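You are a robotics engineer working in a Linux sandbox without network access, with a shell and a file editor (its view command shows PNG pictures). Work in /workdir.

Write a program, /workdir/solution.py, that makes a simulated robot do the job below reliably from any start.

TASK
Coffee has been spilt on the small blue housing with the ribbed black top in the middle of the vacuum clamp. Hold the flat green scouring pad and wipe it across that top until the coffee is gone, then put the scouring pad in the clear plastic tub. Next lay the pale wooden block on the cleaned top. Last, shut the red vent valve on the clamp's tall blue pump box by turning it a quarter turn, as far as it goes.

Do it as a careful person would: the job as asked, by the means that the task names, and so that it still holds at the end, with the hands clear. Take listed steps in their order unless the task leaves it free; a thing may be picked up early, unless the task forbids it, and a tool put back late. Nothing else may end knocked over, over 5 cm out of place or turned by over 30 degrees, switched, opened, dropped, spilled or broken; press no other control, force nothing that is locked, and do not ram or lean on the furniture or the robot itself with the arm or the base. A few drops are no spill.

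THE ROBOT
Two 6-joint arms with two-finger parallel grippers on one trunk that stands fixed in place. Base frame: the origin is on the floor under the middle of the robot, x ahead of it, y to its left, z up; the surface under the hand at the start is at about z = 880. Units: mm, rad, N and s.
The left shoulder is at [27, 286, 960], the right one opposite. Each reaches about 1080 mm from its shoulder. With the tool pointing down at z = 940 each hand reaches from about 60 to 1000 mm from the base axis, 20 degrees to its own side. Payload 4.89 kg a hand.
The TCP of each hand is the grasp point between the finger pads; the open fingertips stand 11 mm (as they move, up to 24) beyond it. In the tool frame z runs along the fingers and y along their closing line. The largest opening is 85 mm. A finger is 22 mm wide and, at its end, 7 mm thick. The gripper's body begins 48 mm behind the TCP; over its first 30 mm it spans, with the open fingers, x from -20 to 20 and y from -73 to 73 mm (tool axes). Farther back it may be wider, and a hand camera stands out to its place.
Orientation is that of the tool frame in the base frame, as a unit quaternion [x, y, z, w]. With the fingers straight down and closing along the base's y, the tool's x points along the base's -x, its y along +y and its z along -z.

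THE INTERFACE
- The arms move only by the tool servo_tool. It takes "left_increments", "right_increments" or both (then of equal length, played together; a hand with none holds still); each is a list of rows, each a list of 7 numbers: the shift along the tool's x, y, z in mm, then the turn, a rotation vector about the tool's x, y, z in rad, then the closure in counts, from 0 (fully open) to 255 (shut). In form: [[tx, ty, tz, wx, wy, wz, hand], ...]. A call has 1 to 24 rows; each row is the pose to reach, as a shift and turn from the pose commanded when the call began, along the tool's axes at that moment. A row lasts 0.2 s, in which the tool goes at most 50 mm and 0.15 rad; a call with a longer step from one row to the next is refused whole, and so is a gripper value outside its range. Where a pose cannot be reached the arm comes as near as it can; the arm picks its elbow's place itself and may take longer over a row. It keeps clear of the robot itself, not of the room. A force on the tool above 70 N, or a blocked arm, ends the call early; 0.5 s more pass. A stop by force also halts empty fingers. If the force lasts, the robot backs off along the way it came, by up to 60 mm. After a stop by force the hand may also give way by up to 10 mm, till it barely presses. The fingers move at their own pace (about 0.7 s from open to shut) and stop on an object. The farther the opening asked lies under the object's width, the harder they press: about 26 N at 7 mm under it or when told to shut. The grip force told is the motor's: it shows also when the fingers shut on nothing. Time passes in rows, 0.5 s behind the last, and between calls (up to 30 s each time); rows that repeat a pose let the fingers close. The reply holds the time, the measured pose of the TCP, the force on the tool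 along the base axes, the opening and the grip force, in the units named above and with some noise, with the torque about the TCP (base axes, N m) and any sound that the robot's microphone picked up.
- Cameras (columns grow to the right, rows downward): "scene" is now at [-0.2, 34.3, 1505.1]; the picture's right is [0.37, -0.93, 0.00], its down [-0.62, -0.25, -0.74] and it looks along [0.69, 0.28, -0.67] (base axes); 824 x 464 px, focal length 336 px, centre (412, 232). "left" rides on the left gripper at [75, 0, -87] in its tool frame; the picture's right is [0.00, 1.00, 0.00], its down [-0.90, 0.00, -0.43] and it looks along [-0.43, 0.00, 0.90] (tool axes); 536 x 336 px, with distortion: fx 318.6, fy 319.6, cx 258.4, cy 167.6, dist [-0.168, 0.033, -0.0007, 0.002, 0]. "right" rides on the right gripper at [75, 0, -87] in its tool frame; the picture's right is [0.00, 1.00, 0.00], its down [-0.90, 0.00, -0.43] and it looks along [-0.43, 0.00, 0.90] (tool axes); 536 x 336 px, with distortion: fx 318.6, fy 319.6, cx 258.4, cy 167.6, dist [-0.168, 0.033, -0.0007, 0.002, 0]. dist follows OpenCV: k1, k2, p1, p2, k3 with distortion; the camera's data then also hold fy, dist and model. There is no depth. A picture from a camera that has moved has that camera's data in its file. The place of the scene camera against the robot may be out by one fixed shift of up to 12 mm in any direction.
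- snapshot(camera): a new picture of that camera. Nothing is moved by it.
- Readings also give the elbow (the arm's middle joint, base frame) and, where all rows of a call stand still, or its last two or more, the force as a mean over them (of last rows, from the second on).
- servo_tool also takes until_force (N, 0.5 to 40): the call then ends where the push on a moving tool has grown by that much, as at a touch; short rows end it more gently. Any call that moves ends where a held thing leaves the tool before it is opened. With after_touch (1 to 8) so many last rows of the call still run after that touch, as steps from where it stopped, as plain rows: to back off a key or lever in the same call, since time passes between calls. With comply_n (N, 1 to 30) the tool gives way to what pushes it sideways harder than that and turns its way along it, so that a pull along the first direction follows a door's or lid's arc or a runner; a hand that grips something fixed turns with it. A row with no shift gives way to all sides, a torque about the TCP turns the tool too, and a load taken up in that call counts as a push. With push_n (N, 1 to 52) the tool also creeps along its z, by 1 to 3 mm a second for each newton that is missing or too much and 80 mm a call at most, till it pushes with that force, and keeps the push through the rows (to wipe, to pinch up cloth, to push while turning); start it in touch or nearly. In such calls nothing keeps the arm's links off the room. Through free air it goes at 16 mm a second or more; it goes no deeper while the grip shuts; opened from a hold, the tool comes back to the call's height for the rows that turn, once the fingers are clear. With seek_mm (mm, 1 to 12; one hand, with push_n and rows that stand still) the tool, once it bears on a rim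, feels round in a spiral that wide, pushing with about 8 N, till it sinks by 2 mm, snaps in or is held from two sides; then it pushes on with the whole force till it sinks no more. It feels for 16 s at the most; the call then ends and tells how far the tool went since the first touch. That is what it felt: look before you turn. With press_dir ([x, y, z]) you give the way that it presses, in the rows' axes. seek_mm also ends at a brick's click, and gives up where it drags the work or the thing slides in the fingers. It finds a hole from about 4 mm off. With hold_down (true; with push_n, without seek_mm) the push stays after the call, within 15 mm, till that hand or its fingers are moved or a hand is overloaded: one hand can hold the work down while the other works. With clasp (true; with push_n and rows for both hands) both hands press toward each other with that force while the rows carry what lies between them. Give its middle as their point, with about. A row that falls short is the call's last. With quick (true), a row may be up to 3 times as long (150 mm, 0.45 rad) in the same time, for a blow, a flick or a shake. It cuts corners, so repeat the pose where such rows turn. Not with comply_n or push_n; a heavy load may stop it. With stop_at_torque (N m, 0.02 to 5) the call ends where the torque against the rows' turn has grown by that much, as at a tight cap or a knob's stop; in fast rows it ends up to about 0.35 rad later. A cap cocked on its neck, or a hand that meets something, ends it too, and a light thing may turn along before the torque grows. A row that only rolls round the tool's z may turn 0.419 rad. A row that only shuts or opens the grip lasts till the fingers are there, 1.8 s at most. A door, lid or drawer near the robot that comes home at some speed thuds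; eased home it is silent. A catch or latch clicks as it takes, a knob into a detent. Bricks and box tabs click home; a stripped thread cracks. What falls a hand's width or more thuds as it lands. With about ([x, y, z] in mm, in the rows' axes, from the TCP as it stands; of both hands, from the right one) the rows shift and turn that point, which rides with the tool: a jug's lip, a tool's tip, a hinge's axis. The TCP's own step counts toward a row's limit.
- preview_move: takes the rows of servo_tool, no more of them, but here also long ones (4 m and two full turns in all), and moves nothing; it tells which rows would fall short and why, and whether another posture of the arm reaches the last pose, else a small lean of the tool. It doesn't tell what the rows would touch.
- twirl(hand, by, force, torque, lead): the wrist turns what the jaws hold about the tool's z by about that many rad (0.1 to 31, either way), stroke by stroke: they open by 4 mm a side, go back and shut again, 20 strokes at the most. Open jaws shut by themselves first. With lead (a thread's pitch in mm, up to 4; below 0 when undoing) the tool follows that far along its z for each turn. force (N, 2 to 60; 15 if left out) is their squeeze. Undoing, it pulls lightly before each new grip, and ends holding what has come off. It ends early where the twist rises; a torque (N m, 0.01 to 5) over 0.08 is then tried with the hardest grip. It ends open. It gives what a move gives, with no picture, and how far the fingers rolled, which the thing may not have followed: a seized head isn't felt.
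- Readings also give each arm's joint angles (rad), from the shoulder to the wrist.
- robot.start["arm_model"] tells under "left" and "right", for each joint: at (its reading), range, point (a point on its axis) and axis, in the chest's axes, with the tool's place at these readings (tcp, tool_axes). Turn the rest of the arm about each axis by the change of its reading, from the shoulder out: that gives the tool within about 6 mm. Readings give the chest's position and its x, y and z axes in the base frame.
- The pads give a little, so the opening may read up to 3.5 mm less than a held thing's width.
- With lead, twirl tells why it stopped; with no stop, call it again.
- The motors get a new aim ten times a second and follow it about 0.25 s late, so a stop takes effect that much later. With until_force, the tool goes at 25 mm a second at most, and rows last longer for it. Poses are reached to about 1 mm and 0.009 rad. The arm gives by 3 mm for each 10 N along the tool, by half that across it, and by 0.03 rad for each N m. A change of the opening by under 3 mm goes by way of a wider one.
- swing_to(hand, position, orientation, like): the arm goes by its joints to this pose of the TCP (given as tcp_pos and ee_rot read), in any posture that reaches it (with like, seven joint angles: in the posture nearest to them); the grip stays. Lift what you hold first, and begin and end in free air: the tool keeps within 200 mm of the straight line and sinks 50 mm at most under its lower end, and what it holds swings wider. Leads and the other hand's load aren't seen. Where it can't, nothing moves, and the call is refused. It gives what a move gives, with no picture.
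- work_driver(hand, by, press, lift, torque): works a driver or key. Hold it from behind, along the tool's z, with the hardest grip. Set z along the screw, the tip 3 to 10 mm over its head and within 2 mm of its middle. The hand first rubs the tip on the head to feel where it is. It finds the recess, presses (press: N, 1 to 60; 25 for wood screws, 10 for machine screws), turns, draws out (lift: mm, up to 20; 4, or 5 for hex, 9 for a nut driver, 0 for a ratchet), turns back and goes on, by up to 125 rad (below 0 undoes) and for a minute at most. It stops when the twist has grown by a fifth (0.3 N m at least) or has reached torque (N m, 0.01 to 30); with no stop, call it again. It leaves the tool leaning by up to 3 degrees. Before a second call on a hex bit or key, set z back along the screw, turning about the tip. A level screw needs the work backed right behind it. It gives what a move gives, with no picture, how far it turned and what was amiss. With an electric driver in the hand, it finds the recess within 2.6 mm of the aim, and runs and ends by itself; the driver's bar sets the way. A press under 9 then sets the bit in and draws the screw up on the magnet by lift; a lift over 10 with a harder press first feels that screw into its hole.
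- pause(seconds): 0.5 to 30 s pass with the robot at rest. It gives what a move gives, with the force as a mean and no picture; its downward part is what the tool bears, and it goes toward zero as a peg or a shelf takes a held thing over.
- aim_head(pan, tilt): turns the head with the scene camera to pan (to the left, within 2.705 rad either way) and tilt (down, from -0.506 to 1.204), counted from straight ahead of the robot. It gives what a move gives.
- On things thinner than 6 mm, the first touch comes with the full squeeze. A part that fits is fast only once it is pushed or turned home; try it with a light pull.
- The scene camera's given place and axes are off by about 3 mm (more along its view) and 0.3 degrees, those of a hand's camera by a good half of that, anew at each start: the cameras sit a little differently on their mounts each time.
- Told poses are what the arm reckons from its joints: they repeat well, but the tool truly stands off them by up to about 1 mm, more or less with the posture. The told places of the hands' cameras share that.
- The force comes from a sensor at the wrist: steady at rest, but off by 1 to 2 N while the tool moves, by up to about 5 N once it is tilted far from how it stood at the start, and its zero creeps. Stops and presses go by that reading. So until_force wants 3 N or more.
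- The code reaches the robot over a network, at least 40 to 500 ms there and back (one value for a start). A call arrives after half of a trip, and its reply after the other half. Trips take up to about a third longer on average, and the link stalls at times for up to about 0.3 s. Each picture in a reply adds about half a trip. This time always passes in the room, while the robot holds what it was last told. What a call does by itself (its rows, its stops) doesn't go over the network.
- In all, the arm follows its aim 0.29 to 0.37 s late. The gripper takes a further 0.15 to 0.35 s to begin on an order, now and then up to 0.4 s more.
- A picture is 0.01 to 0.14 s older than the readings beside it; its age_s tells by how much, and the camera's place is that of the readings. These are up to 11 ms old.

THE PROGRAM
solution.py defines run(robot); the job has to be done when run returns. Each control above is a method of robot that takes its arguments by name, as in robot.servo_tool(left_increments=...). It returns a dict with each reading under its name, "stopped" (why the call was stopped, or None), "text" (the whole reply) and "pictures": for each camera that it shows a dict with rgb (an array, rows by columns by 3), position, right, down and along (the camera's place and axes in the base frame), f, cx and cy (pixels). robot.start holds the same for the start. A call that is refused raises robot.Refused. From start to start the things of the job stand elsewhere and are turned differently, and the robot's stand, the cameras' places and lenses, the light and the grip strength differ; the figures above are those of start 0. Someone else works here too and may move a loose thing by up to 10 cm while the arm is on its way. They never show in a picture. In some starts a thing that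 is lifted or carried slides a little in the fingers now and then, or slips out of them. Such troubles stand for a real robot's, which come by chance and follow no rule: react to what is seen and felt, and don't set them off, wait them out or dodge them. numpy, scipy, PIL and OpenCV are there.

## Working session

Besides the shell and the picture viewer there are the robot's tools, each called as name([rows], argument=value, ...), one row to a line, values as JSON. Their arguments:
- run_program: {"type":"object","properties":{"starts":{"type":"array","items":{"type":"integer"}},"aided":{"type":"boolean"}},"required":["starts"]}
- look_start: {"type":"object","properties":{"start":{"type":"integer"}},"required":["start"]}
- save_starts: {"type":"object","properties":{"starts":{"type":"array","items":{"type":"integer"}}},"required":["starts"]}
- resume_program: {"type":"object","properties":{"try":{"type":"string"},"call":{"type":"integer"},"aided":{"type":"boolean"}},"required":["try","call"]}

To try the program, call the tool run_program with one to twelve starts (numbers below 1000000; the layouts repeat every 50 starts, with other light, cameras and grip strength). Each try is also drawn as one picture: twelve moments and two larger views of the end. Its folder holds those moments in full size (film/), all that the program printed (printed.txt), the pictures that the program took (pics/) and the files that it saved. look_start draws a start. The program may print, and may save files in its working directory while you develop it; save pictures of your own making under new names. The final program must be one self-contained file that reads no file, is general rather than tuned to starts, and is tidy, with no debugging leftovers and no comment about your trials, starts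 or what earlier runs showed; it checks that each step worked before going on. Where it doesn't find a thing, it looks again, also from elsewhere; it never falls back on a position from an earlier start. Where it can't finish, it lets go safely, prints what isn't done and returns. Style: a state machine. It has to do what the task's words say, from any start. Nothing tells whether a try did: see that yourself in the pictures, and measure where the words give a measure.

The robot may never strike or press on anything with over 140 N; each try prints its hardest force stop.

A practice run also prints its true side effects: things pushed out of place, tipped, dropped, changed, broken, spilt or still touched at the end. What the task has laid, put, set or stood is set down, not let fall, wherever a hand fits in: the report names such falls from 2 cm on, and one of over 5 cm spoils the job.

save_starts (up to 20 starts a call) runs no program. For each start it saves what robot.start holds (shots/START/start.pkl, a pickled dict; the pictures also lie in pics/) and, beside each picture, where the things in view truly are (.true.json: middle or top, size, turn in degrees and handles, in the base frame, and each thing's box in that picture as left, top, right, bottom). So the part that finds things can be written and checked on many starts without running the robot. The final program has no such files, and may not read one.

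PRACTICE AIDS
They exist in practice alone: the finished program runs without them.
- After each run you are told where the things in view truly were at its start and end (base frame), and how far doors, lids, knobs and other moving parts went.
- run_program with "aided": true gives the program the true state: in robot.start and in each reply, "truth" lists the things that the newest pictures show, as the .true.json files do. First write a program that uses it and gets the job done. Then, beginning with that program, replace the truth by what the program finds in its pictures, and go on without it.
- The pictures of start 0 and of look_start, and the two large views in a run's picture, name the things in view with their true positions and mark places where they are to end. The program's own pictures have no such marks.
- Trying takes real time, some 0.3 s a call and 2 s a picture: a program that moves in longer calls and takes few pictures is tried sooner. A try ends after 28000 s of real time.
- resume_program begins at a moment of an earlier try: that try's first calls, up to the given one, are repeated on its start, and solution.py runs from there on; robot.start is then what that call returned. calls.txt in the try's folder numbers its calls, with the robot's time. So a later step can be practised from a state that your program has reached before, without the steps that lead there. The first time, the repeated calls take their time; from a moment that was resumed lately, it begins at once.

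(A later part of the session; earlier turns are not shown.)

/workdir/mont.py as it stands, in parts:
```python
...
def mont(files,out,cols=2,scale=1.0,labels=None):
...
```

View /tmp/m.png

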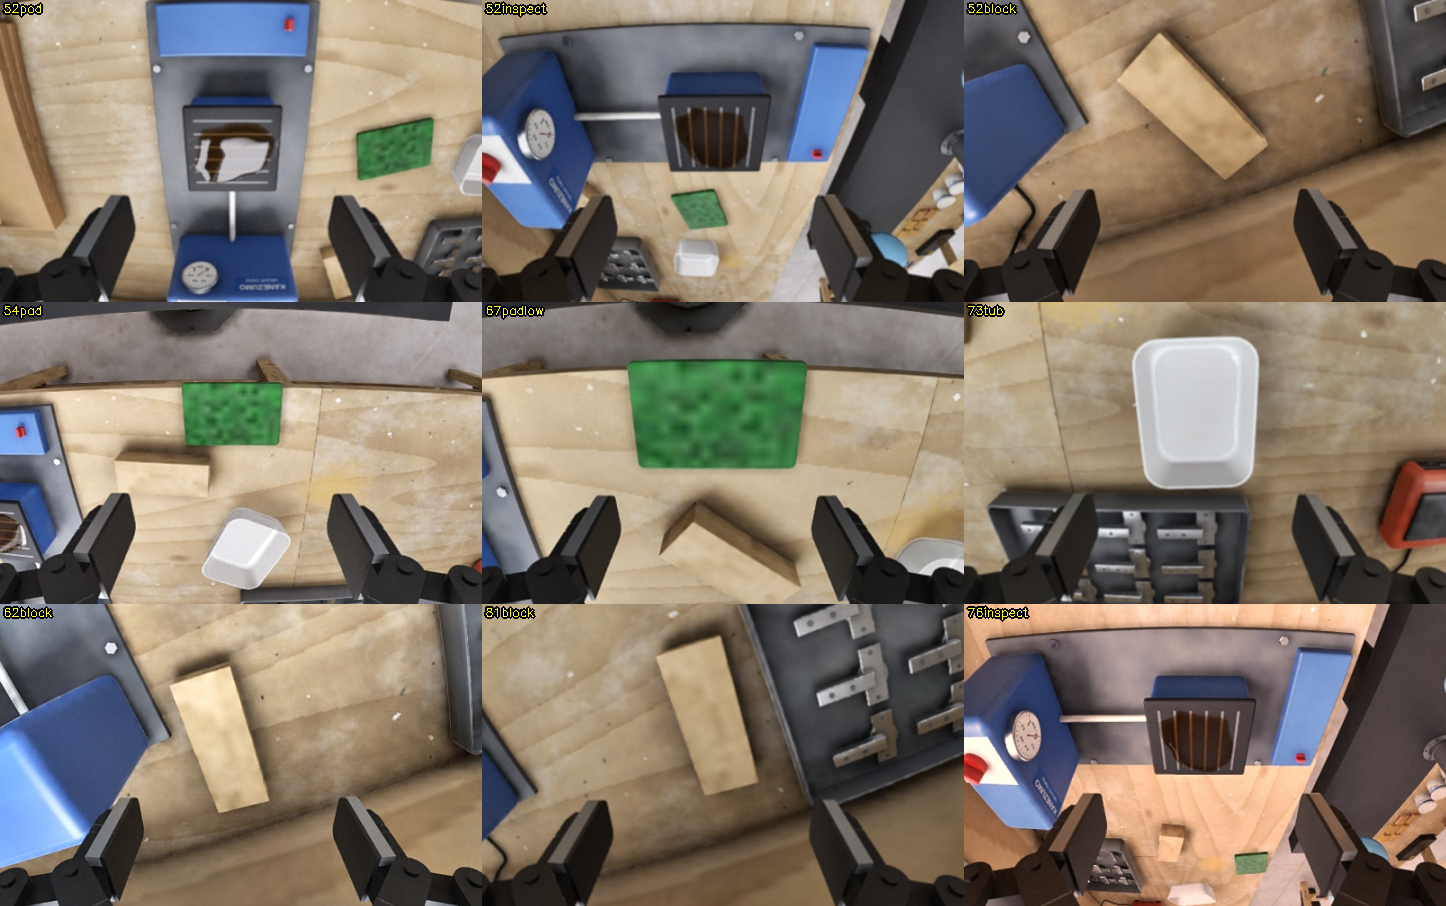

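```bash
cd /workdir; ls; ls runs | head -80; cat lib0.py; cat e6.py
```

```text
e1.py
e10.py
e11.py
e12.py
e2.py
e3.py
e4.py
e5.py
e6.py
e7.py
e8.py
e9.py
kin.py
lib0.py
mont.py
pics
runs
shots
solution.py
start0
summ.py
003_start0
004_start0
005_start0
006_start17
007_start0
008_start1
008_start17
009_start1
009_start16
010_start16
011_start16
012_start1
013_start1
014_start1
015_start52
015_start54
015_start57
015_start59
015_start62
015_start67
015_start72
015_start73
015_start76
015_start81
015_start88
015_start89
import numpy as np, cv2
from scipy.spatial.transform import Rotation as Rot

def down(yaw):
    """fingers down; yaw=0: closing along base y, camera on the robot's side"""
    return Rot.from_euler('z', yaw).as_matrix() @ np.diag([-1., 1., -1.])

def counts(w):
    return float(np.clip((85 - w) / 85 * 255, 0, 255))

class Rig:
    def __init__(s, robot):
        s.r = robot; s.last = robot.start
        s.grip = {h: (255. if robot.start[h+'_finger_force']>3 else counts(robot.start[h+'_grip_width'])) for h in ('left','right')}
        s.truth = {}
        s.note(robot.start)
    def note(s, rep):
        if 'left_tcp_pos' in rep: s.last = rep
        for t in rep.get('truth', []) or []:
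            s.truth[t['name']] = t
        return rep
    def pose(s, h):
        return np.array(s.last[h + '_tcp_pos'], float), Rot.from_quat(s.last[h + '_ee_rot']).as_matrix()
    def show(s, h, tag=''):
        l = s.last
        print(tag, 't', l['t'], h, l[h + '_tcp_pos'], 'F', l[h + '_wrist_force'], 'M', l[h+'_moment'], 'w', l[h + '_grip_width'], 'g', l[h + '_finger_force'], 'stop', (l['stopped'] or '')[:90])
    def rows(s, h, way, step=40., turn=0.13):
        p0, R0 = s.pose(h)
        p, R = p0, R0
        out = []
        for q, Q in way:
            q = p if q is None else np.array(q, float); Q = R if Q is None else Q
            w = Rot.from_matrix(R.T @ Q).as_rotvec()
            n = max(1, int(np.ceil(max(np.linalg.norm(q - p) / step, np.linalg.norm(w) / turn))))
            for k in range(1, n + 1):
                out.append((p + (q - p) * k / n, R @ Rot.from_rotvec(w * k / n).as_matrix()))
            p, R = q, Q
        return out
    def play(s, h, poses, grips=None, **kw):
        for i in range(0, len(poses), 24):
            p0, R0 = s.pose(h)
            rows = [list(R0.T @ (q - p0)) + list(Rot.from_matrix(R0.T @ Q).as_rotvec()) + [s.grip[h] if grips is None else grips[i+k]] for k,(q, Q) in enumerate(poses[i:i + 24])]
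            rep = s.note(s.r.servo_tool(**{h + '_increments': [[float(v) for v in r] for r in rows]}, **kw))
            if rep['stopped']: break
        if grips is not None: s.grip[h]=grips[-1]
        return rep
    def move(s, h, p=None, R=None, step=40., turn=0.13, **kw):
        return s.play(h, s.rows(h, [(p, R)], step, turn), **kw)
    def by(s,h,d,**kw):
        return s.move(h,s.pose(h)[0]+np.array(d,float),None,**kw)
    def jaws(s, h, w, n=1, **kw):
        s.grip[h] = counts(w)
        return s.note(s.r.servo_tool(**{h + '_increments': [[0,0,0,0,0,0,s.grip[h]]]*n}, **kw))
    def snap(s, c):
        return s.note(s.r.snapshot(camera=c))['pictures'][c]

def slanted(az, pitch, flip=1):
    """tool points along azimuth az, pitched down; closing line in the vertical plane. flip=1: camera on the right-hand side"""
    z = np.array([np.cos(az)*np.cos(pitch), np.sin(az)*np.cos(pitch), -np.sin(pitch)])
    x = flip*np.array([np.sin(az), -np.cos(az), 0.])
    return np.column_stack([x, np.cross(z, x), z])
def tip(w):
    return float(np.interp(w,[0,20,40,52,60,70,80,85],[24,23.8,22.5,20.8,19,16.5,13,11]))
def run(robot):
    g = Rig(robot)
    h='left'
    def padpose(cam='left'):
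        g.snap(cam)
        pad = g.truth['scouring pad']; print(pad)
        return np.array(pad['centre']), np.radians(pad['yaw'])
    robot.aim_head(pan=0.,tilt=1.15)
    g.move('right',[400,-480,1260])
    xe=g.truth['vacuum clamp pod']['top'][0]-228
    c,yaw=padpose('scene')
    k=int(round(yaw/(np.pi/2))); a,b=(75,50) if k%2==0 else (50,75)
    w=60 if b==50 else 80
    g.grip[h]=counts(w)
    R=down(0)
    p=np.array([c[0]+a+11+15,c[1],880+tip(w)])
    g.move(h, p+[0,0,50], R)
    g.note(robot.pause(seconds=1))
    c,yaw=padpose('left')
    p=np.array([c[0]+a+11+15,c[1],880+tip(w)])
    g.move(h, p+[0,0,20], R)
    g.move(h, p+[0,0,2.5], R,step=4,until_force=4); g.show(h)
    g.move(h,[xe+14+a+11,c[1],p[2]+2.5],R,step=8); g.show(h)
    g.by(h,[6,0,0]);g.by(h,[0,0,120])
    c,yaw=padpose('scene')
    th=np.radians(35)
    R=slanted(0,th,1)
    z=R[:,2]; n=np.array([np.sin(th),0,np.cos(th)])
    d=28
    def hand(E,w):
        return E+z*(d-tip(w))+n*w/2
    def edge(al):
        return np.array([c[0]+a-2*a*np.cos(al),c[1],880+2*a*np.sin(al)])
    w=60
    g.grip[h]=counts(w)
    E=edge(0)-[0,0,8]
    pre=hand(E,w)-[45,0,0]
    g.move(h,pre+[0,0,110],R); g.show(h)
    g.move(h,pre,R,step=25); g.show(h); print(g.last['left_joint angles'])
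    g.snap('left');g.snap('scene')
    g.move(h,hand(E,w),R,step=5,until_force=5); g.show(h)
    padpose('left')
    g.play(h,[(hand(edge(al),w),R) for al in np.linspace(0,th,10)]); g.show(h)
    padpose('left')
    ws=np.linspace(w,9,8)
    g.play(h,[(hand(edge(th),x),R) for x in ws],[counts(x) for x in ws]); g.show(h)
    g.jaws(h,0); g.show(h)
    padpose('left')
    g.by(h,[30,0,80],step=20); g.show(h)
    padpose('left'); g.snap('scene')
    p,R=g.pose(h); print('in hand',R.T@(np.array(g.truth['scouring pad']['centre'])-p))
```

```bash
cd /workdir; cat e7.py; echo ------; cat e9.py; echo ------; cat e11.py; echo -----; cat e12.py; echo ----; cat kin.py; cat mont.py
```

```text
def run(robot):
    g = Rig(robot)
    h='left'
    g.snap('scene')
    pod=np.array(g.truth['vacuum clamp pod']['top'])
    def inhand():
        g.snap('scene')
        p,R=g.pose(h); t=g.truth['scouring pad']; print('in hand',(R.T@(np.array(t['centre'])-p)).round(1),t['yaw'],t['tilt'],t['foot_top_z'])
    Rr=Rot.from_euler('x',0.45).as_matrix()@down(np.pi/2)
    g.move('right',pod+[0,-190,170],Rr); g.snap('right')
    th=np.radians(35)
    R=slanted(-np.pi/2,th,1)
    z=R[:,2]; n=-R[:,1]; print(n)
    reach=97.5
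    def at(y,hh): return pod+[0,y,hh]-z*reach+n*4.5
    p,R0=g.pose(h)
    g.play(h,g.rows(h,[(p+[30,0,60],None),(at(-66,50),R)])); g.show(h); print(g.last['left_joint angles'])
    pd=[float(v) for v in R.T@[0,0,-1]]
    for k in range(3):
        g.move(h,at(-66,10))
        g.move(h,at(-66,-10),step=2,until_force=3); g.show(h)
        rep=g.by(h,[0,130,0],step=10,push_n=4,press_dir=pd); g.show(h)
        inhand()
        g.by(h,[0,30,30]); g.snap('right')
------
def run(robot):
    g = Rig(robot)
    h='left'
    def inhand(cam='left'):
        g.snap(cam)
        p,R=g.pose(h); t=g.truth['scouring pad']; v=R.T@(np.array(t['centre'])-p); print('   in hand',v.round(1),t['centre'],t['yaw'],t['tilt'],t['foot_top_z'],g.truth['plastic drip tub']['centre']); return v
    v=inhand('scene')
    tub=g.truth['plastic drip tub']; c=np.array(tub['centre']); c[2]=880
    a=75
    az=np.radians(tub['yaw'])
    u=np.array([np.cos(az),np.sin(az),0])
    th=np.radians(38)
    R=slanted(az,th,1)
    z=R[:,2]; n=-R[:,1]
    reach=v[2]+a
    def at(s,hh): return c+u*s+[0,0,hh]-z*reach+n*4.5
    p,R0=g.pose(h)
    g.play(h,g.rows(h,[(p+[50,0,50],None),(at(50,80),R)])); g.show(h); print(g.last['left_joint angles'])
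    inhand(); g.snap('scene')
    tub=g.truth['plastic drip tub']; c=np.array(tub['centre']); c[2]=880
    g.move(h,at(50,-3),step=3,until_force=3); g.show(h)
    inhand(); g.snap('scene')
    g.jaws(h,20); g.show(h)
    inhand()
    for k in range(4):
        g.by(h,-z*9-n*4,step=4); inhand()
    g.by(h,-z*30+[0,0,50]); inhand();g.snap('scene')
    robot.pause(seconds=5); inhand()
------
def run(robot):
    g = Rig(robot)
    h='right'
    g.move('left',[400,420,1260])
    b=g.truth['pine offcut']; c=np.array(b['centre'])
    g.move(h,c+[0,0,200],down(0)); g.snap(h)
    b=g.truth['pine offcut']; c=np.array(b['centre']); yaw=np.radians((b['yaw']+90)%180-90)
    g.move(h,c+[0,0,50],down(yaw)); g.snap(h); print(g.truth['pine offcut'])
    g.move(h,c+[0,0,6],step=5,until_force=5); g.show(h)
    g.jaws(h,0); g.show(h); g.snap(h)
    pod=np.array(g.truth['vacuum clamp pod']['top'])
    g.play(h,g.rows(h,[(c+[0,0,130],None),(pod+[0,0,45],down(0))],step=30)); g.show(h); g.snap(h); print(g.truth['pine offcut'])
    g.move(h,pod+[0,0,15],step=2,until_force=4); g.show(h)
    g.jaws(h,85); g.by(h,[0,0,200]); g.snap(h); print(g.truth['pine offcut'])
    v=np.array(g.truth['vacuum clamp vent valve']['centre'])
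    g.grip[h]=counts(30)
    g.move(h,v+[0,0,60],down(-np.pi/4)); g.snap(h)
    g.move(h,v+[0,0,23],step=4,until_force=4); g.show(h); g.snap(h)
    g.jaws(h,0); g.show(h); g.snap(h)
    p=g.pose(h)[0]
    rep=g.move(h,p,down(np.radians(35)),turn=0.1,stop_at_torque=0.4); g.show(h); g.snap(h); print(g.truth['vacuum clamp vent valve']['now'], rep['text'][-200:])
    rep=g.move(h,p,down(np.radians(60)),turn=0.025,stop_at_torque=0.25); g.show(h); g.snap(h); print(g.truth['vacuum clamp vent valve']['now'], rep['text'][-300:])
    print(np.degrees(np.arctan2(-g.pose(h)[1][1,0],-g.pose(h)[1][0,0])))
    g.jaws(h,35); g.by(h,[0,0,70]); g.snap(h); print(g.truth['vacuum clamp vent valve']['now'])
    g.move(h,[480,-480,1250],down(0))
    h='left'
    g.move(h,[380,100,1100],down(-0.9))
    p0,R0=g.pose(h)
    row=lambda P,R: [float(x) for x in list(R0.T@(P-p0))+list(Rot.from_matrix(R0.T@R).as_rotvec())+[75]]
    out=open('map.txt','w')
    for x in (150,250):
      for phi in (-30,-15,0,20,45,70,90):
        s=''
        for y in range(0,400,40):
            R=slanted(np.radians(phi),np.radians(35),-1)
            P=np.array([x,y,888.])
            t=robot.preview_move(left_increments=[row(P+[80,0,160],R),row(P+[0,0,100],R),row(P,R)])['text']
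            s+=' .' if t.startswith('every') else ' X'
            if not t.startswith('every'): out.write(f'{x} {phi} {y} {t[:170]}\n')
        print(x,'%4d'%phi,s)
-----
import json
def run(robot):
    g = Rig(robot)
    log={}
    import pickle
    def snap(cam,tag):
        rep=g.note(robot.snapshot(camera=cam)); p=dict(rep['pictures'][cam]); p['truth']=dict(g.truth); p['w']=rep.get(cam+'_grip_width'); log[tag]=p
    def look(h,t,H,tag,yaw=0.):
        t=np.array(t,float); u=np.array([np.cos(yaw),np.sin(yaw),0])
        g.move(h,t-u*(H*0.325-75)+[0,0,H-87],down(yaw)); snap(h,tag)
    g.move('left',[500,330,1290]); g.move('right',[500,-330,1290])
    robot.aim_head(pan=0.2,tilt=0.95)
    snap('scene','head')
    T=g.truth
    pod=np.array(T['vacuum clamp pod']['top'])
    look('right',pod+[-60,0,0],380,'pod')
    look('right',T['vacuum clamp vent valve']['centre'],170,'valve')
    g.move('right',pod+[0,-170,230],Rot.from_euler('x',0.35).as_matrix()@down(np.pi/2)); snap('right','inspect')
    look('left',T['scouring pad']['centre'],420,'pad')
    look('left',T['scouring pad']['centre'],240,'padlow')
    look('left',T['plastic drip tub']['centre'],300,'tub')
    look('left',T['pine offcut']['centre'],280,'block',-0.4)
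    pickle.dump(log,open('data.pkl','wb'))
----
import numpy as np, pickle, json, cv2
from scipy.spatial.transform import Rotation as Rot
M=pickle.load(open('/workdir/shots/0/start.pkl','rb'))['arm_model']
CH=np.array([0,0,960.])
def fk(h,q):
    m=M[h]; R=np.eye(3); t=np.zeros(3); pts=[];axs=[]
    for i in range(7):
        a=np.array(m['axis'][i]);p=np.array(m['point'][i])
        pts.append(R@p+t+CH);axs.append(R@a)
        if i==2: continue
        Q=Rot.from_rotvec(a/np.linalg.norm(a)*(q[i]-m['at'][i])).as_matrix()
        t=R@(p-Q@p)+t; R=R@Q
    return R@np.array(m['tcp'])+t+CH, R@np.array(m['tool_axes']).T, np.array(pts), np.array(axs)
def ik(h,p,R,q0,it=60):
    q=np.array(q0,float)
    for _ in range(it):
        P,Q,pts,axs=fk(h,q)
        e=np.r_[(p-P)/300,Rot.from_matrix(R@Q.T).as_rotvec()]
        if np.linalg.norm(e)<1e-4: return q
        J=np.vstack([np.cross(axs,P-pts).T/300,axs.T])
        dq=J.T@np.linalg.solve(J@J.T+1e-4*np.eye(6),e)
        q+=dq*min(1,0.4/np.abs(dq).max())
    return None
def loadpic(f):
    d=json.load(open(f.replace('.png','.json'))); d={k:(np.array(v) if isinstance(v,list) else v) for k,v in d.items()}
    d['rgb']=cv2.imread(f)[:,:,::-1].copy(); return d
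def ray(c,u,v):
    if 'dist' in c:
        K=np.array([[c['f'],0,c['cx']],[0,c['fy'],c['cy']],[0,0,1]])
        x,y=cv2.undistortPoints(np.array([[[u,v]]],float),K,np.array(c['dist'],float))[0,0]
    else: x,y=(u-c['cx'])/c['f'],(v-c['cy'])/c['f']
    return c['along']+x*c['right']+y*c['down']
def hit(c,u,v,z):
    d=ray(c,u,v); return c['position']+d*(z-c['position'][2])/d[2]
import sys,cv2,numpy as np
def mont(files,out,cols=2,scale=1.0,labels=None):
    ims=[cv2.imread(f) if isinstance(f,str) else f for f in files]
    ims=[cv2.resize(i,None,fx=scale,fy=scale,interpolation=cv2.INTER_AREA if scale<1 else cv2.INTER_CUBIC) for i in ims]
    h=max(i.shape[0] for i in ims);w=max(i.shape[1] for i in ims)
    rows=(len(ims)+cols-1)//cols
    M=np.zeros((rows*h,cols*w,3),np.uint8)
    for k,i in enumerate(ims):
        i=i.copy()
        lab=labels[k] if labels else (files[k][-34:] if isinstance(files[k],str) else str(k))
        cv2.putText(i,lab,(3,12),0,0.4,(0,0,0),3);cv2.putText(i,lab,(3,12),0,0.4,(0,255,255),1)
        M[k//cols*h:k//cols*h+i.shape[0],k%cols*w:k%cols*w+i.shape[1]]=i
    cv2.imwrite(out,M)
if __name__=='__main__':
    mont(sys.argv[4:],sys.argv[1],int(sys.argv[2]),float(sys.argv[3]))
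```

View /workdir/start0/pics/000_scene.png

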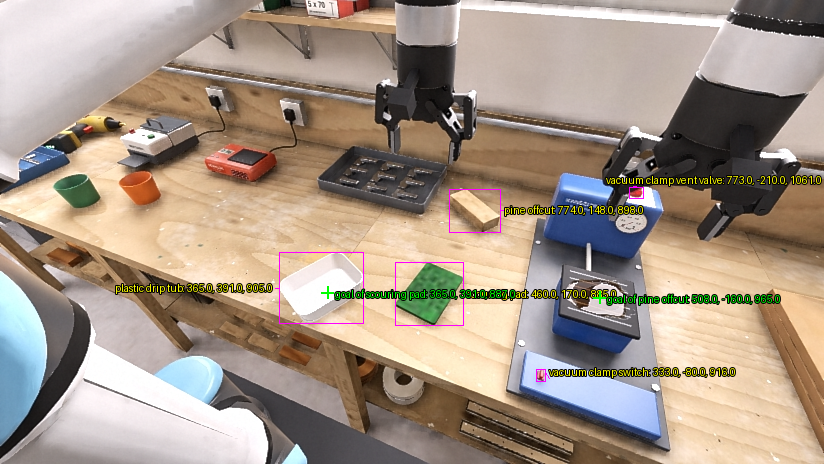

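```bash
cd /workdir; cat > layouts.py <<'E'
import json,glob,numpy as np,pickle
def layout(s):
    T={}
    for f in glob.glob(f'/workdir/shots/{s}/pics/*.true.json'):
        d=json.load(open(f))
        for t in (d if isinstance(d,list) else d.get('things',d)):
            T[t['name']]=t
    return T
if __name__=='__main__':
    import cv2
    ims=[]
    for s in range(40):
        T=layout(s)
        im=np.full((260,330,3),255,np.uint8)
        if 'vacuum clamp pod' in T: pod=np.array(T['vacuum clamp pod']['top'][:2])
        elif 'vacuum clamp switch' in T: pod=np.array(T['vacuum clamp switch']['centre'][:2])+[175,-80]
        else: pod=np.array(T['vacuum clamp vent valve']['centre'][:2])-[265,-50]
        px=lambda p:(int((850-p[1])/4),int((1040-p[0])/4))
        def box(c,a,b,yaw,col):
            R=np.array([[np.cos(yaw),-np.sin(yaw)],[np.sin(yaw),np.cos(yaw)]])
            cv2.fillPoly(im,[np.array([px(np.array(c[:2])+R@[i*a,j*b]) for i,j in((1,1),(1,-1),(-1,-1),(-1,1))])],col)
        xe=pod[0]-228
        box([xe+340,200],340,700,0,(200,225,240))
        box(pod+[66,0],274,130,0,(120,120,120));box(pod,70,70,0,(0,0,0));box(pod+[270,0],45,90,0,(200,80,0));box(pod+[325,620],120,180,0,(90,90,90))
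        line=f'{s} xe{xe:.0f} pod{pod[1]:.0f} '
        for n,a,b,col in(('scouring pad',75,50,(0,160,0)),('plastic drip tub',80,60,(255,255,255)),('pine offcut',76,30,(60,140,200))):
            if n in T:
                box(T[n]['centre'],a,b,np.radians(T[n]['yaw']),col); line+=f"{n[-3:]} {T[n]['centre'][0]:.0f},{T[n]['centre'][1]:.0f},{T[n]['yaw']:.0f}  "
            else: line+=n[-3:]+' ?  '
        cv2.line(im,px((0,0)),px((1000,0)),(0,0,255),1);cv2.circle(im,px((60,420)),18,(0,0,0),1)
        ims.append(im); print(line)
    from mont import mont
    mont(ims,'pics/layouts.png',6,0.85,[str(i) for i in range(40)])
E
python3 layouts.py
```

```text
0 xe280 pod-160 pad 460,170,171  tub 365,391,-28  cut 774,148,-127  
1 xe330 pod-210 pad 389,108,-176  tub 525,329,31  cut 755,115,-13  
2 xe280 pod-160 pad 542,144,103  tub 565,362,84  cut 845,88,-158  
3 xe330 pod-210 pad 398,178,24  tub 607,329,-167  cut 759,52,-3  
4 xe280 pod-260 pad 320,163,90  tub 572,186,155  cut 417,50,87  
5 xe280 pod-160 pad 432,87,103  tub 507,293,179  cut 796,58,94  
6 xe230 pod-160 pad 318,317,-63  tub 543,349,180  cut 516,96,143  
7 xe230 pod-210 pad 353,15,-141  tub 450,387,166  cut 365,223,153  
8 xe330 pod-160 pad 394,156,57  tub 645,320,178  cut 550,66,65  
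9 xe280 pod-210 pad 419,343,83  tub 669,131,177  cut 517,88,-84  
10 xe330 pod-160 pad 412,103,-61  tub 488,481,-65  cut 773,57,115  
11 xe280 pod-210 pad 346,114,-35  tub 533,530,20  cut 527,117,114  
12 xe230 pod-260 pad 391,111,-103  tub 426,315,-159  cut 790,-76,-5  
13 xe230 pod-210 pad 353,120,-28  tub 434,543,22  cut 659,100,-45  
14 xe230 pod-160 pad 360,191,74  tub 371,413,-74  cut 543,212,21  
15 xe330 pod-210 pad 393,240,-26  tub 512,436,0  cut 651,49,-7  
16 xe330 pod-210 pad 396,33,-87  tub 408,398,68  cut 615,144,-151  
17 xe230 pod-260 pad 270,92,90  tub 495,362,-11  cut 431,110,51  
18 xe280 pod-210 pad 475,64,178  tub 520,557,8  cut 491,284,-3  
19 xe330 pod-210 pad 399,164,34  tub 492,574,114  cut 660,37,-14  
20 xe230 pod-160 pad 292,253,126  tub 486,526,170  cut 552,119,143  
21 xe330 pod-160 pad 580,71,90  tub 575,379,-46  cut 826,124,112  
22 xe230 pod-160 pad 439,262,104  tub 322,463,44  cut 689,137,-111  
23 xe230 pod-210 pad 347,408,96  tub 545,523,2  cut 412,181,77  
24 xe230 pod-160 pad 337,377,-71  tub 517,648,-64  cut 626,146,-154  
25 xe330 pod-210 pad 418,172,54  tub 487,457,-173  cut 619,212,-48  
26 xe280 pod-160 pad 340,439,-82  tub 531,674,-157  cut 584,276,81  
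27 xe330 pod-160 pad 619,58,85  tub 472,461,137  cut 811,50,145  
28 xe230 pod-160 pad 339,202,136  tub 546,336,30  cut 444,56,172  
29 xe280 pod-260 pad 345,12,178  tub 507,506,-90  cut 826,116,-174  
30 xe230 pod-210 pad 402,273,-4  tub 539,550,-28  cut 589,271,-72  
31 xe280 pod-260 pad 446,203,64  tub 534,545,83  cut 813,116,-7  
32 xe280 pod-260 pad 342,-1,51  tub 561,164,-159  cut 722,14,-97  
33 xe330 pod-260 pad 435,53,48  tub 427,256,-175  cut 783,23,-59  
34 xe330 pod-210 pad 451,237,-166  tub 635,425,14  cut 640,99,-153  
35 xe280 pod-160 pad 394,107,41  tub 417,395,-98  cut 721,153,122  
36 xe230 pod-210 pad 409,416,-176  tub 530,241,36  cut 560,37,70  
37 xe230 pod-210 pad 349,80,-119  tub 522,297,-19  cut 604,48,-29  
38 xe280 pod-260 pad 416,95,-162  tub 574,358,-134  cut 640,-35,101  
39 xe280 pod-260 pad 370,52,-130  tub 536,388,134  cut 788,10,142  
```

View /workdir/pics/layouts.png

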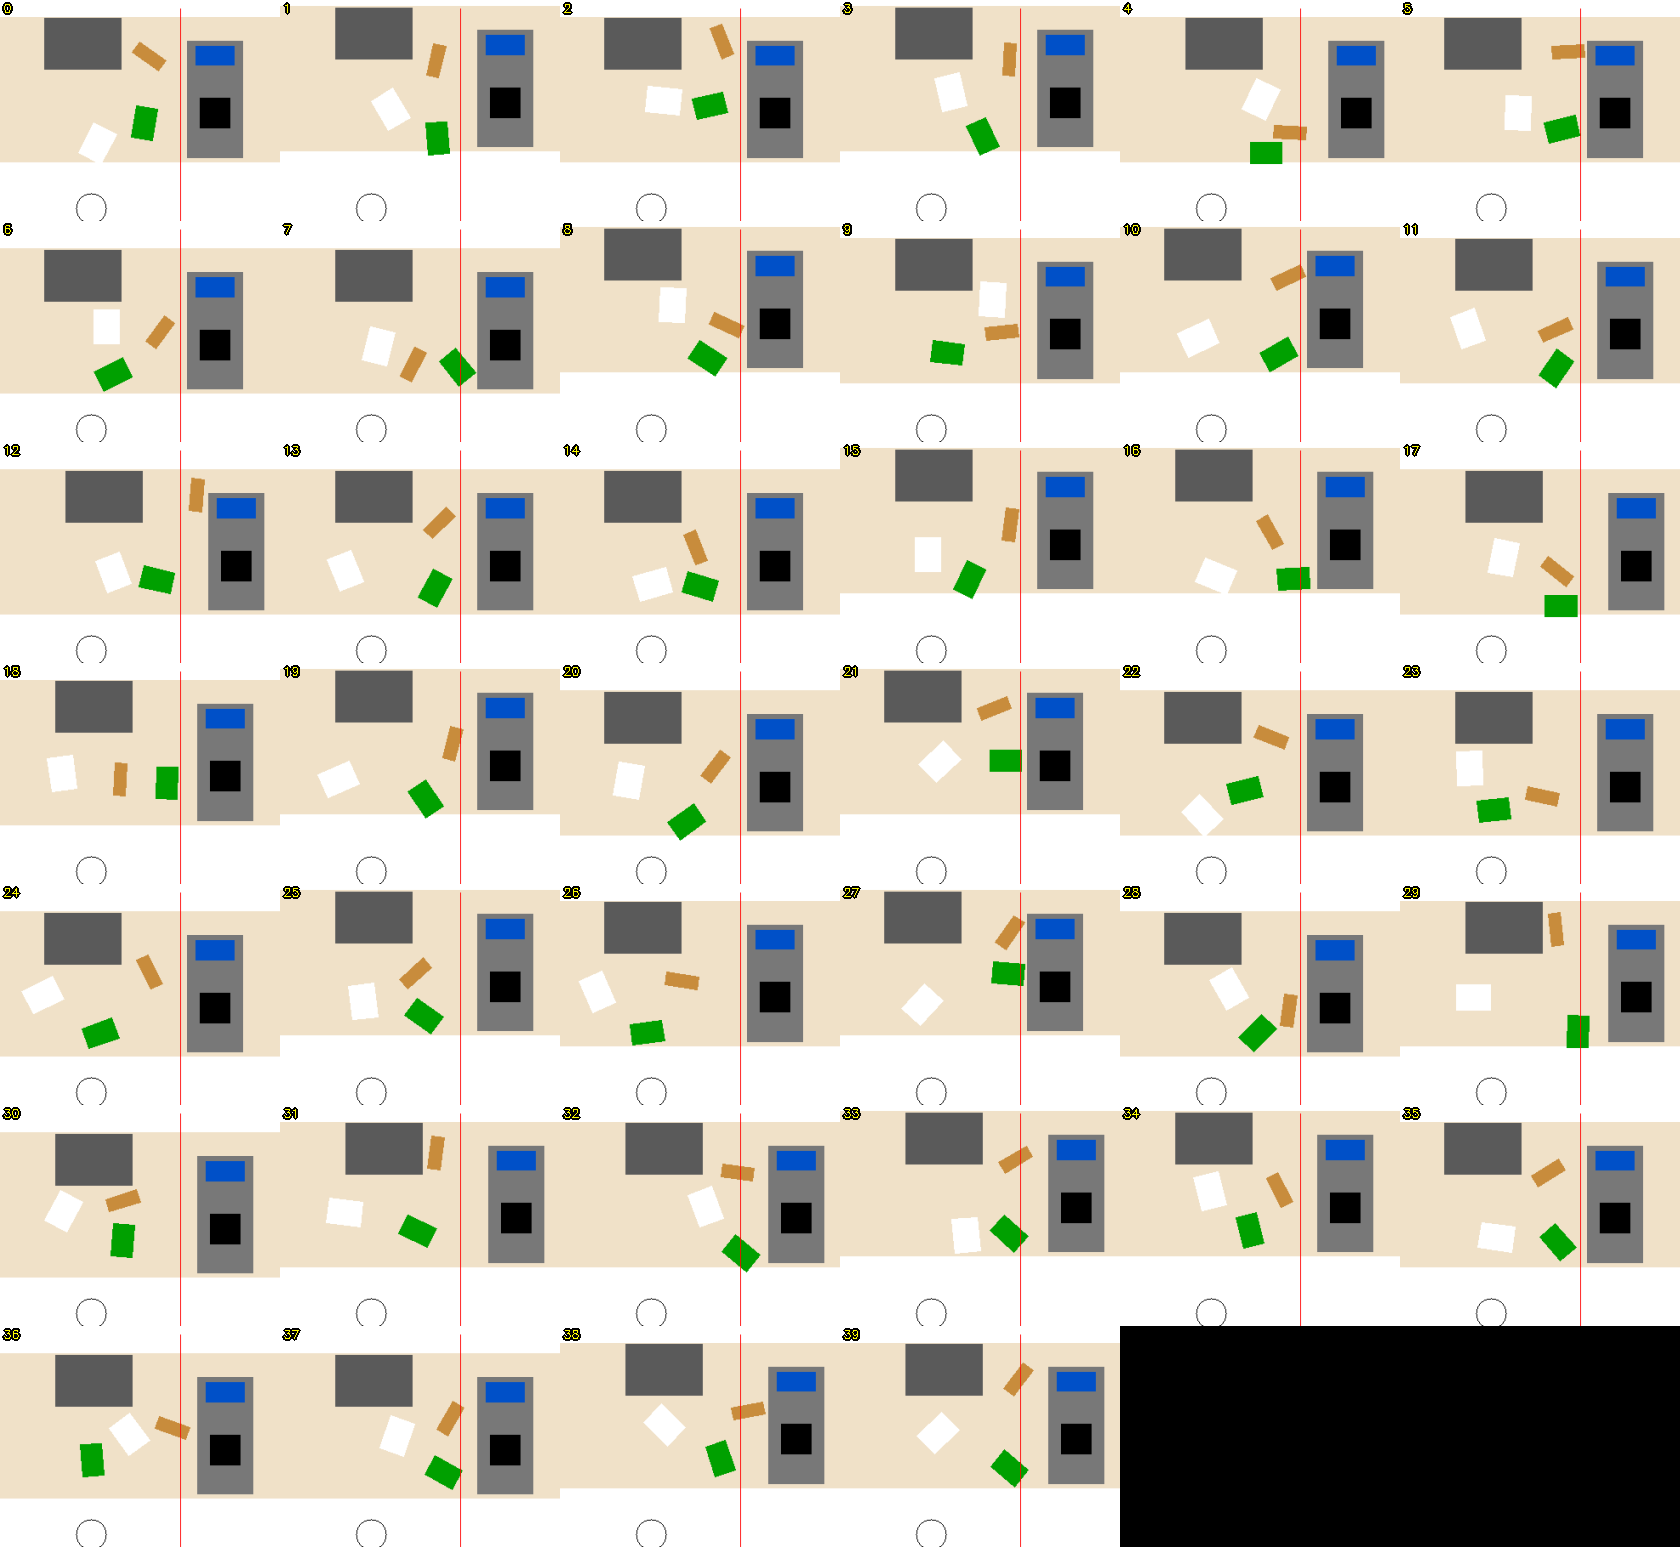

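```bash
cd /workdir; cat e8.py; echo -----; cat e10.py; for r in 009_start16 010_start16 011_start16 012_start1; do echo == $r; ls runs/$r; tail -3 runs/$r/calls.txt | cut -c1-150; done; cat runs/011_start16/printed.txt | cut -c1-200; cat runs/012_start1/printed.txt | cut -c1-200
```

```text
def run(robot):
    g = Rig(robot)
    h='left'
    def inhand(cam='left'):
        g.snap(cam)
        p,R=g.pose(h); t=g.truth['scouring pad']; v=R.T@(np.array(t['centre'])-p); print('   in hand',v.round(1),t['centre'],t['yaw'],t['tilt'],t['foot_top_z'],g.truth['plastic drip tub']['centre']); return v
    v=inhand('scene')
    tub=g.truth['plastic drip tub']; c=np.array(tub['centre']); c[2]=880
    a=50
    az=np.radians(tub['yaw']+90)
    u=np.array([np.cos(az),np.sin(az),0])
    th=np.radians(40)
    R=slanted(az,th,1)
    z=R[:,2]; n=-R[:,1]
    reach=v[2]+a
    def at(s,hh): return c+u*s+[0,0,hh]-z*reach+n*4.5
    p,R0=g.pose(h)
    mid=slanted(-2.5,1.3,1)
    g.play(h,g.rows(h,[([480,200,1120],mid),(at(40,80),R)])); g.show(h); print(g.last['left_joint angles'])
    inhand(); g.snap('scene')
    g.move(h,at(40,-3),step=3,until_force=3); g.show(h)
    inhand(); g.snap('scene')
    g.jaws(h,20); g.show(h)
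    inhand()
    for k in range(4):
        g.by(h,-z*9,step=4); inhand()
    g.by(h,-z*30+[0,0,50]); inhand();g.snap('scene')
-----
def run(robot):
    g = Rig(robot)
    h='right'
    v=np.array(g.truth['vacuum clamp vent valve']['centre'])
    g.move('left',[400,420,1260])
    g.move(h,v+[-10,0,90],down(0)); g.show(h); g.snap(h)
    g.move(h,v+[0,0,50],down(-np.pi/2)); g.show(h); g.snap(h)
    R=Rot.from_euler('y',-0.7).as_matrix()@down(0)
    g.move(h,v+[-40,0,70],R); g.show(h); g.snap(h)
== 009_start16
calls.txt
film
film.png
pics
printed.txt
solution.py
24 37.9 s servo_tool
25 38.1 s snapshot
26 38.5 s snapshot
== 010_start16
calls.txt
film
film.png
pics
printed.txt
solution.py
46 75.0 s snapshot
47 76.5 s servo_tool
48 76.8 s snapshot
== 011_start16
calls.txt
film
film.png
pics
printed.txt
solution.py
66 100.0 s servo_tool
67 100.3 s snapshot
68 100.7 s snapshot
== 012_start1
calls.txt
film
film.png
pics
printed.txt
solution.py
47 53.1 s snapshot
48 58.8 s pause
49 58.9 s snapshot
   in hand [ 1.1 -0.9 55.7] [557.0, -85.0, 1023.0] -180.0 34 [991.0, 1055.0] [408.0, 398.0, 905.0]
 t 82.2 left [442.4, 383.5, 1032.7] F [-4.0, -0.3, -1.9] M [0.12, -0.18, -0.19] w 4.4 g 26.7 stop 
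[-0.052, 0.246, 0.0, 1.609, 1.033, 1.897, -1.861]
   in hand [ 0.8 -0.3 55.7] [403.0, 400.0, 997.0] 68.0 40 [961.0, 1033.0] [408.0, 398.0, 905.0]
 t 87.9 left [443.0, 384.0, 981.3] F [-4.1, 0.1, -1.1] M [0.04, -0.2, -0.14] w 4.4 g 27.5 stop stopped in row 20 (left hand): the force on the tool changed by as much as was asked; the 
   in hand [ 0.3 -0.1 55. ] [404.0, 400.0, 946.0] 68.0 40 [910.0, 981.0] [407.0, 399.0, 905.0]
 t 90.4 left [443.0, 384.1, 981.5] F [-4.1, 0.1, -1.3] M [0.04, -0.21, -0.16] w 19.9 g 0.1 stop 
   in hand [ 0.6  1.3 55. ] [405.0, 400.0, 945.0] 68.0 37 [911.0, 979.0] [407.0, 399.0, 905.0]
   in hand [ 0.6  3.9 61.6] [408.0, 399.0, 945.0] 68.0 37 [911.0, 980.0] [411.0, 398.0, 906.0]
   in hand [ 1.6  4.8 66. ] [412.0, 398.0, 947.0] 67.0 39 [912.0, 982.0] [416.0, 396.0, 908.0]
   in hand [ 1.7  8.9 75.1] [415.0, 397.0, 944.0] 67.0 35 [911.0, 977.0] [417.0, 396.0, 905.0]
   in hand [ 1.6 11.9 82.9] [417.0, 396.0, 942.0] 67.0 31 [912.0, 971.0] [417.0, 396.0, 905.0]
   in hand [  0.6  52.9 146.6] [418.0, 395.0, 939.0] 67.0 26 [912.0, 965.0] [417.0, 396.0, 905.0]
   in hand [ 0.6 -0.1 72. ] [390.0, 111.0, 1006.0] -180.0 35 [959.0, 1053.0] [525.0, 329.0, 905.0]
 t 36.3 left [470.4, 297.3, 1054.3] F [-2.6, 1.8, -2.9] M [0.12, -0.59, -0.28] w 4.5 g 25.3 stop 
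[0.314, -0.202, 0.0, 2.423, 2.916, 2.21, 2.185]
   in hand [-0.7 -0.1 78.5] [523.0, 330.0, 1006.0] -147.0 38 [955.0, 1056.0] [525.0, 329.0, 905.0]
 t 43.8 left [471.1, 296.2, 977.4] F [-1.8, 1.3, -2.3] M [0.18, -0.71, -0.28] w 4.5 g 25.7 stop stopped in row 4 (left hand): the force on the tool changed by as much as was asked; the c
   in hand [-0.4 -0.9 78.9] [525.0, 329.0, 930.0] -148.0 37 [880.0, 979.0] [526.0, 330.0, 905.0]
 t 45.5 left [470.8, 296.2, 977.0] F [-1.4, 1.6, -3.3] M [0.16, -0.52, -0.2] w 19.8 g 0.0 stop 
   in hand [-0.5  0.  77.7] [523.0, 328.0, 929.0] -148.0 34 [883.0, 975.0] [526.0, 330.0, 905.0]
   in hand [-0.5 -1.6 85.1] [521.0, 327.0, 928.0] -148.0 33 [884.0, 972.0] [526.0, 330.0, 905.0]
   in hand [-0.1 -3.2 93.9] [520.0, 326.0, 926.0] -148.0 31 [884.0, 969.0] [526.0, 330.0, 905.0]
   in hand [ -0.5   6.4 107. ] [515.0, 323.0, 913.0] -148.0 19 [884.0, 942.0] [526.0, 330.0, 905.0]
   in hand [ -0.4   2.5 115.6] [515.0, 323.0, 913.0] -148.0 19 [884.0, 942.0] [526.0, 330.0, 905.0]
   in hand [-1.000e-01  4.230e+01  1.769e+02] [515.0, 323.0, 913.0] -148.0 19 [884.0, 942.0] [526.0, 330.0, 905.0]
   in hand [-1.000e-01  4.230e+01  1.769e+02] [515.0, 323.0, 913.0] -148.0 19 [884.0, 942.0] [526.0, 330.0, 905.0]
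```

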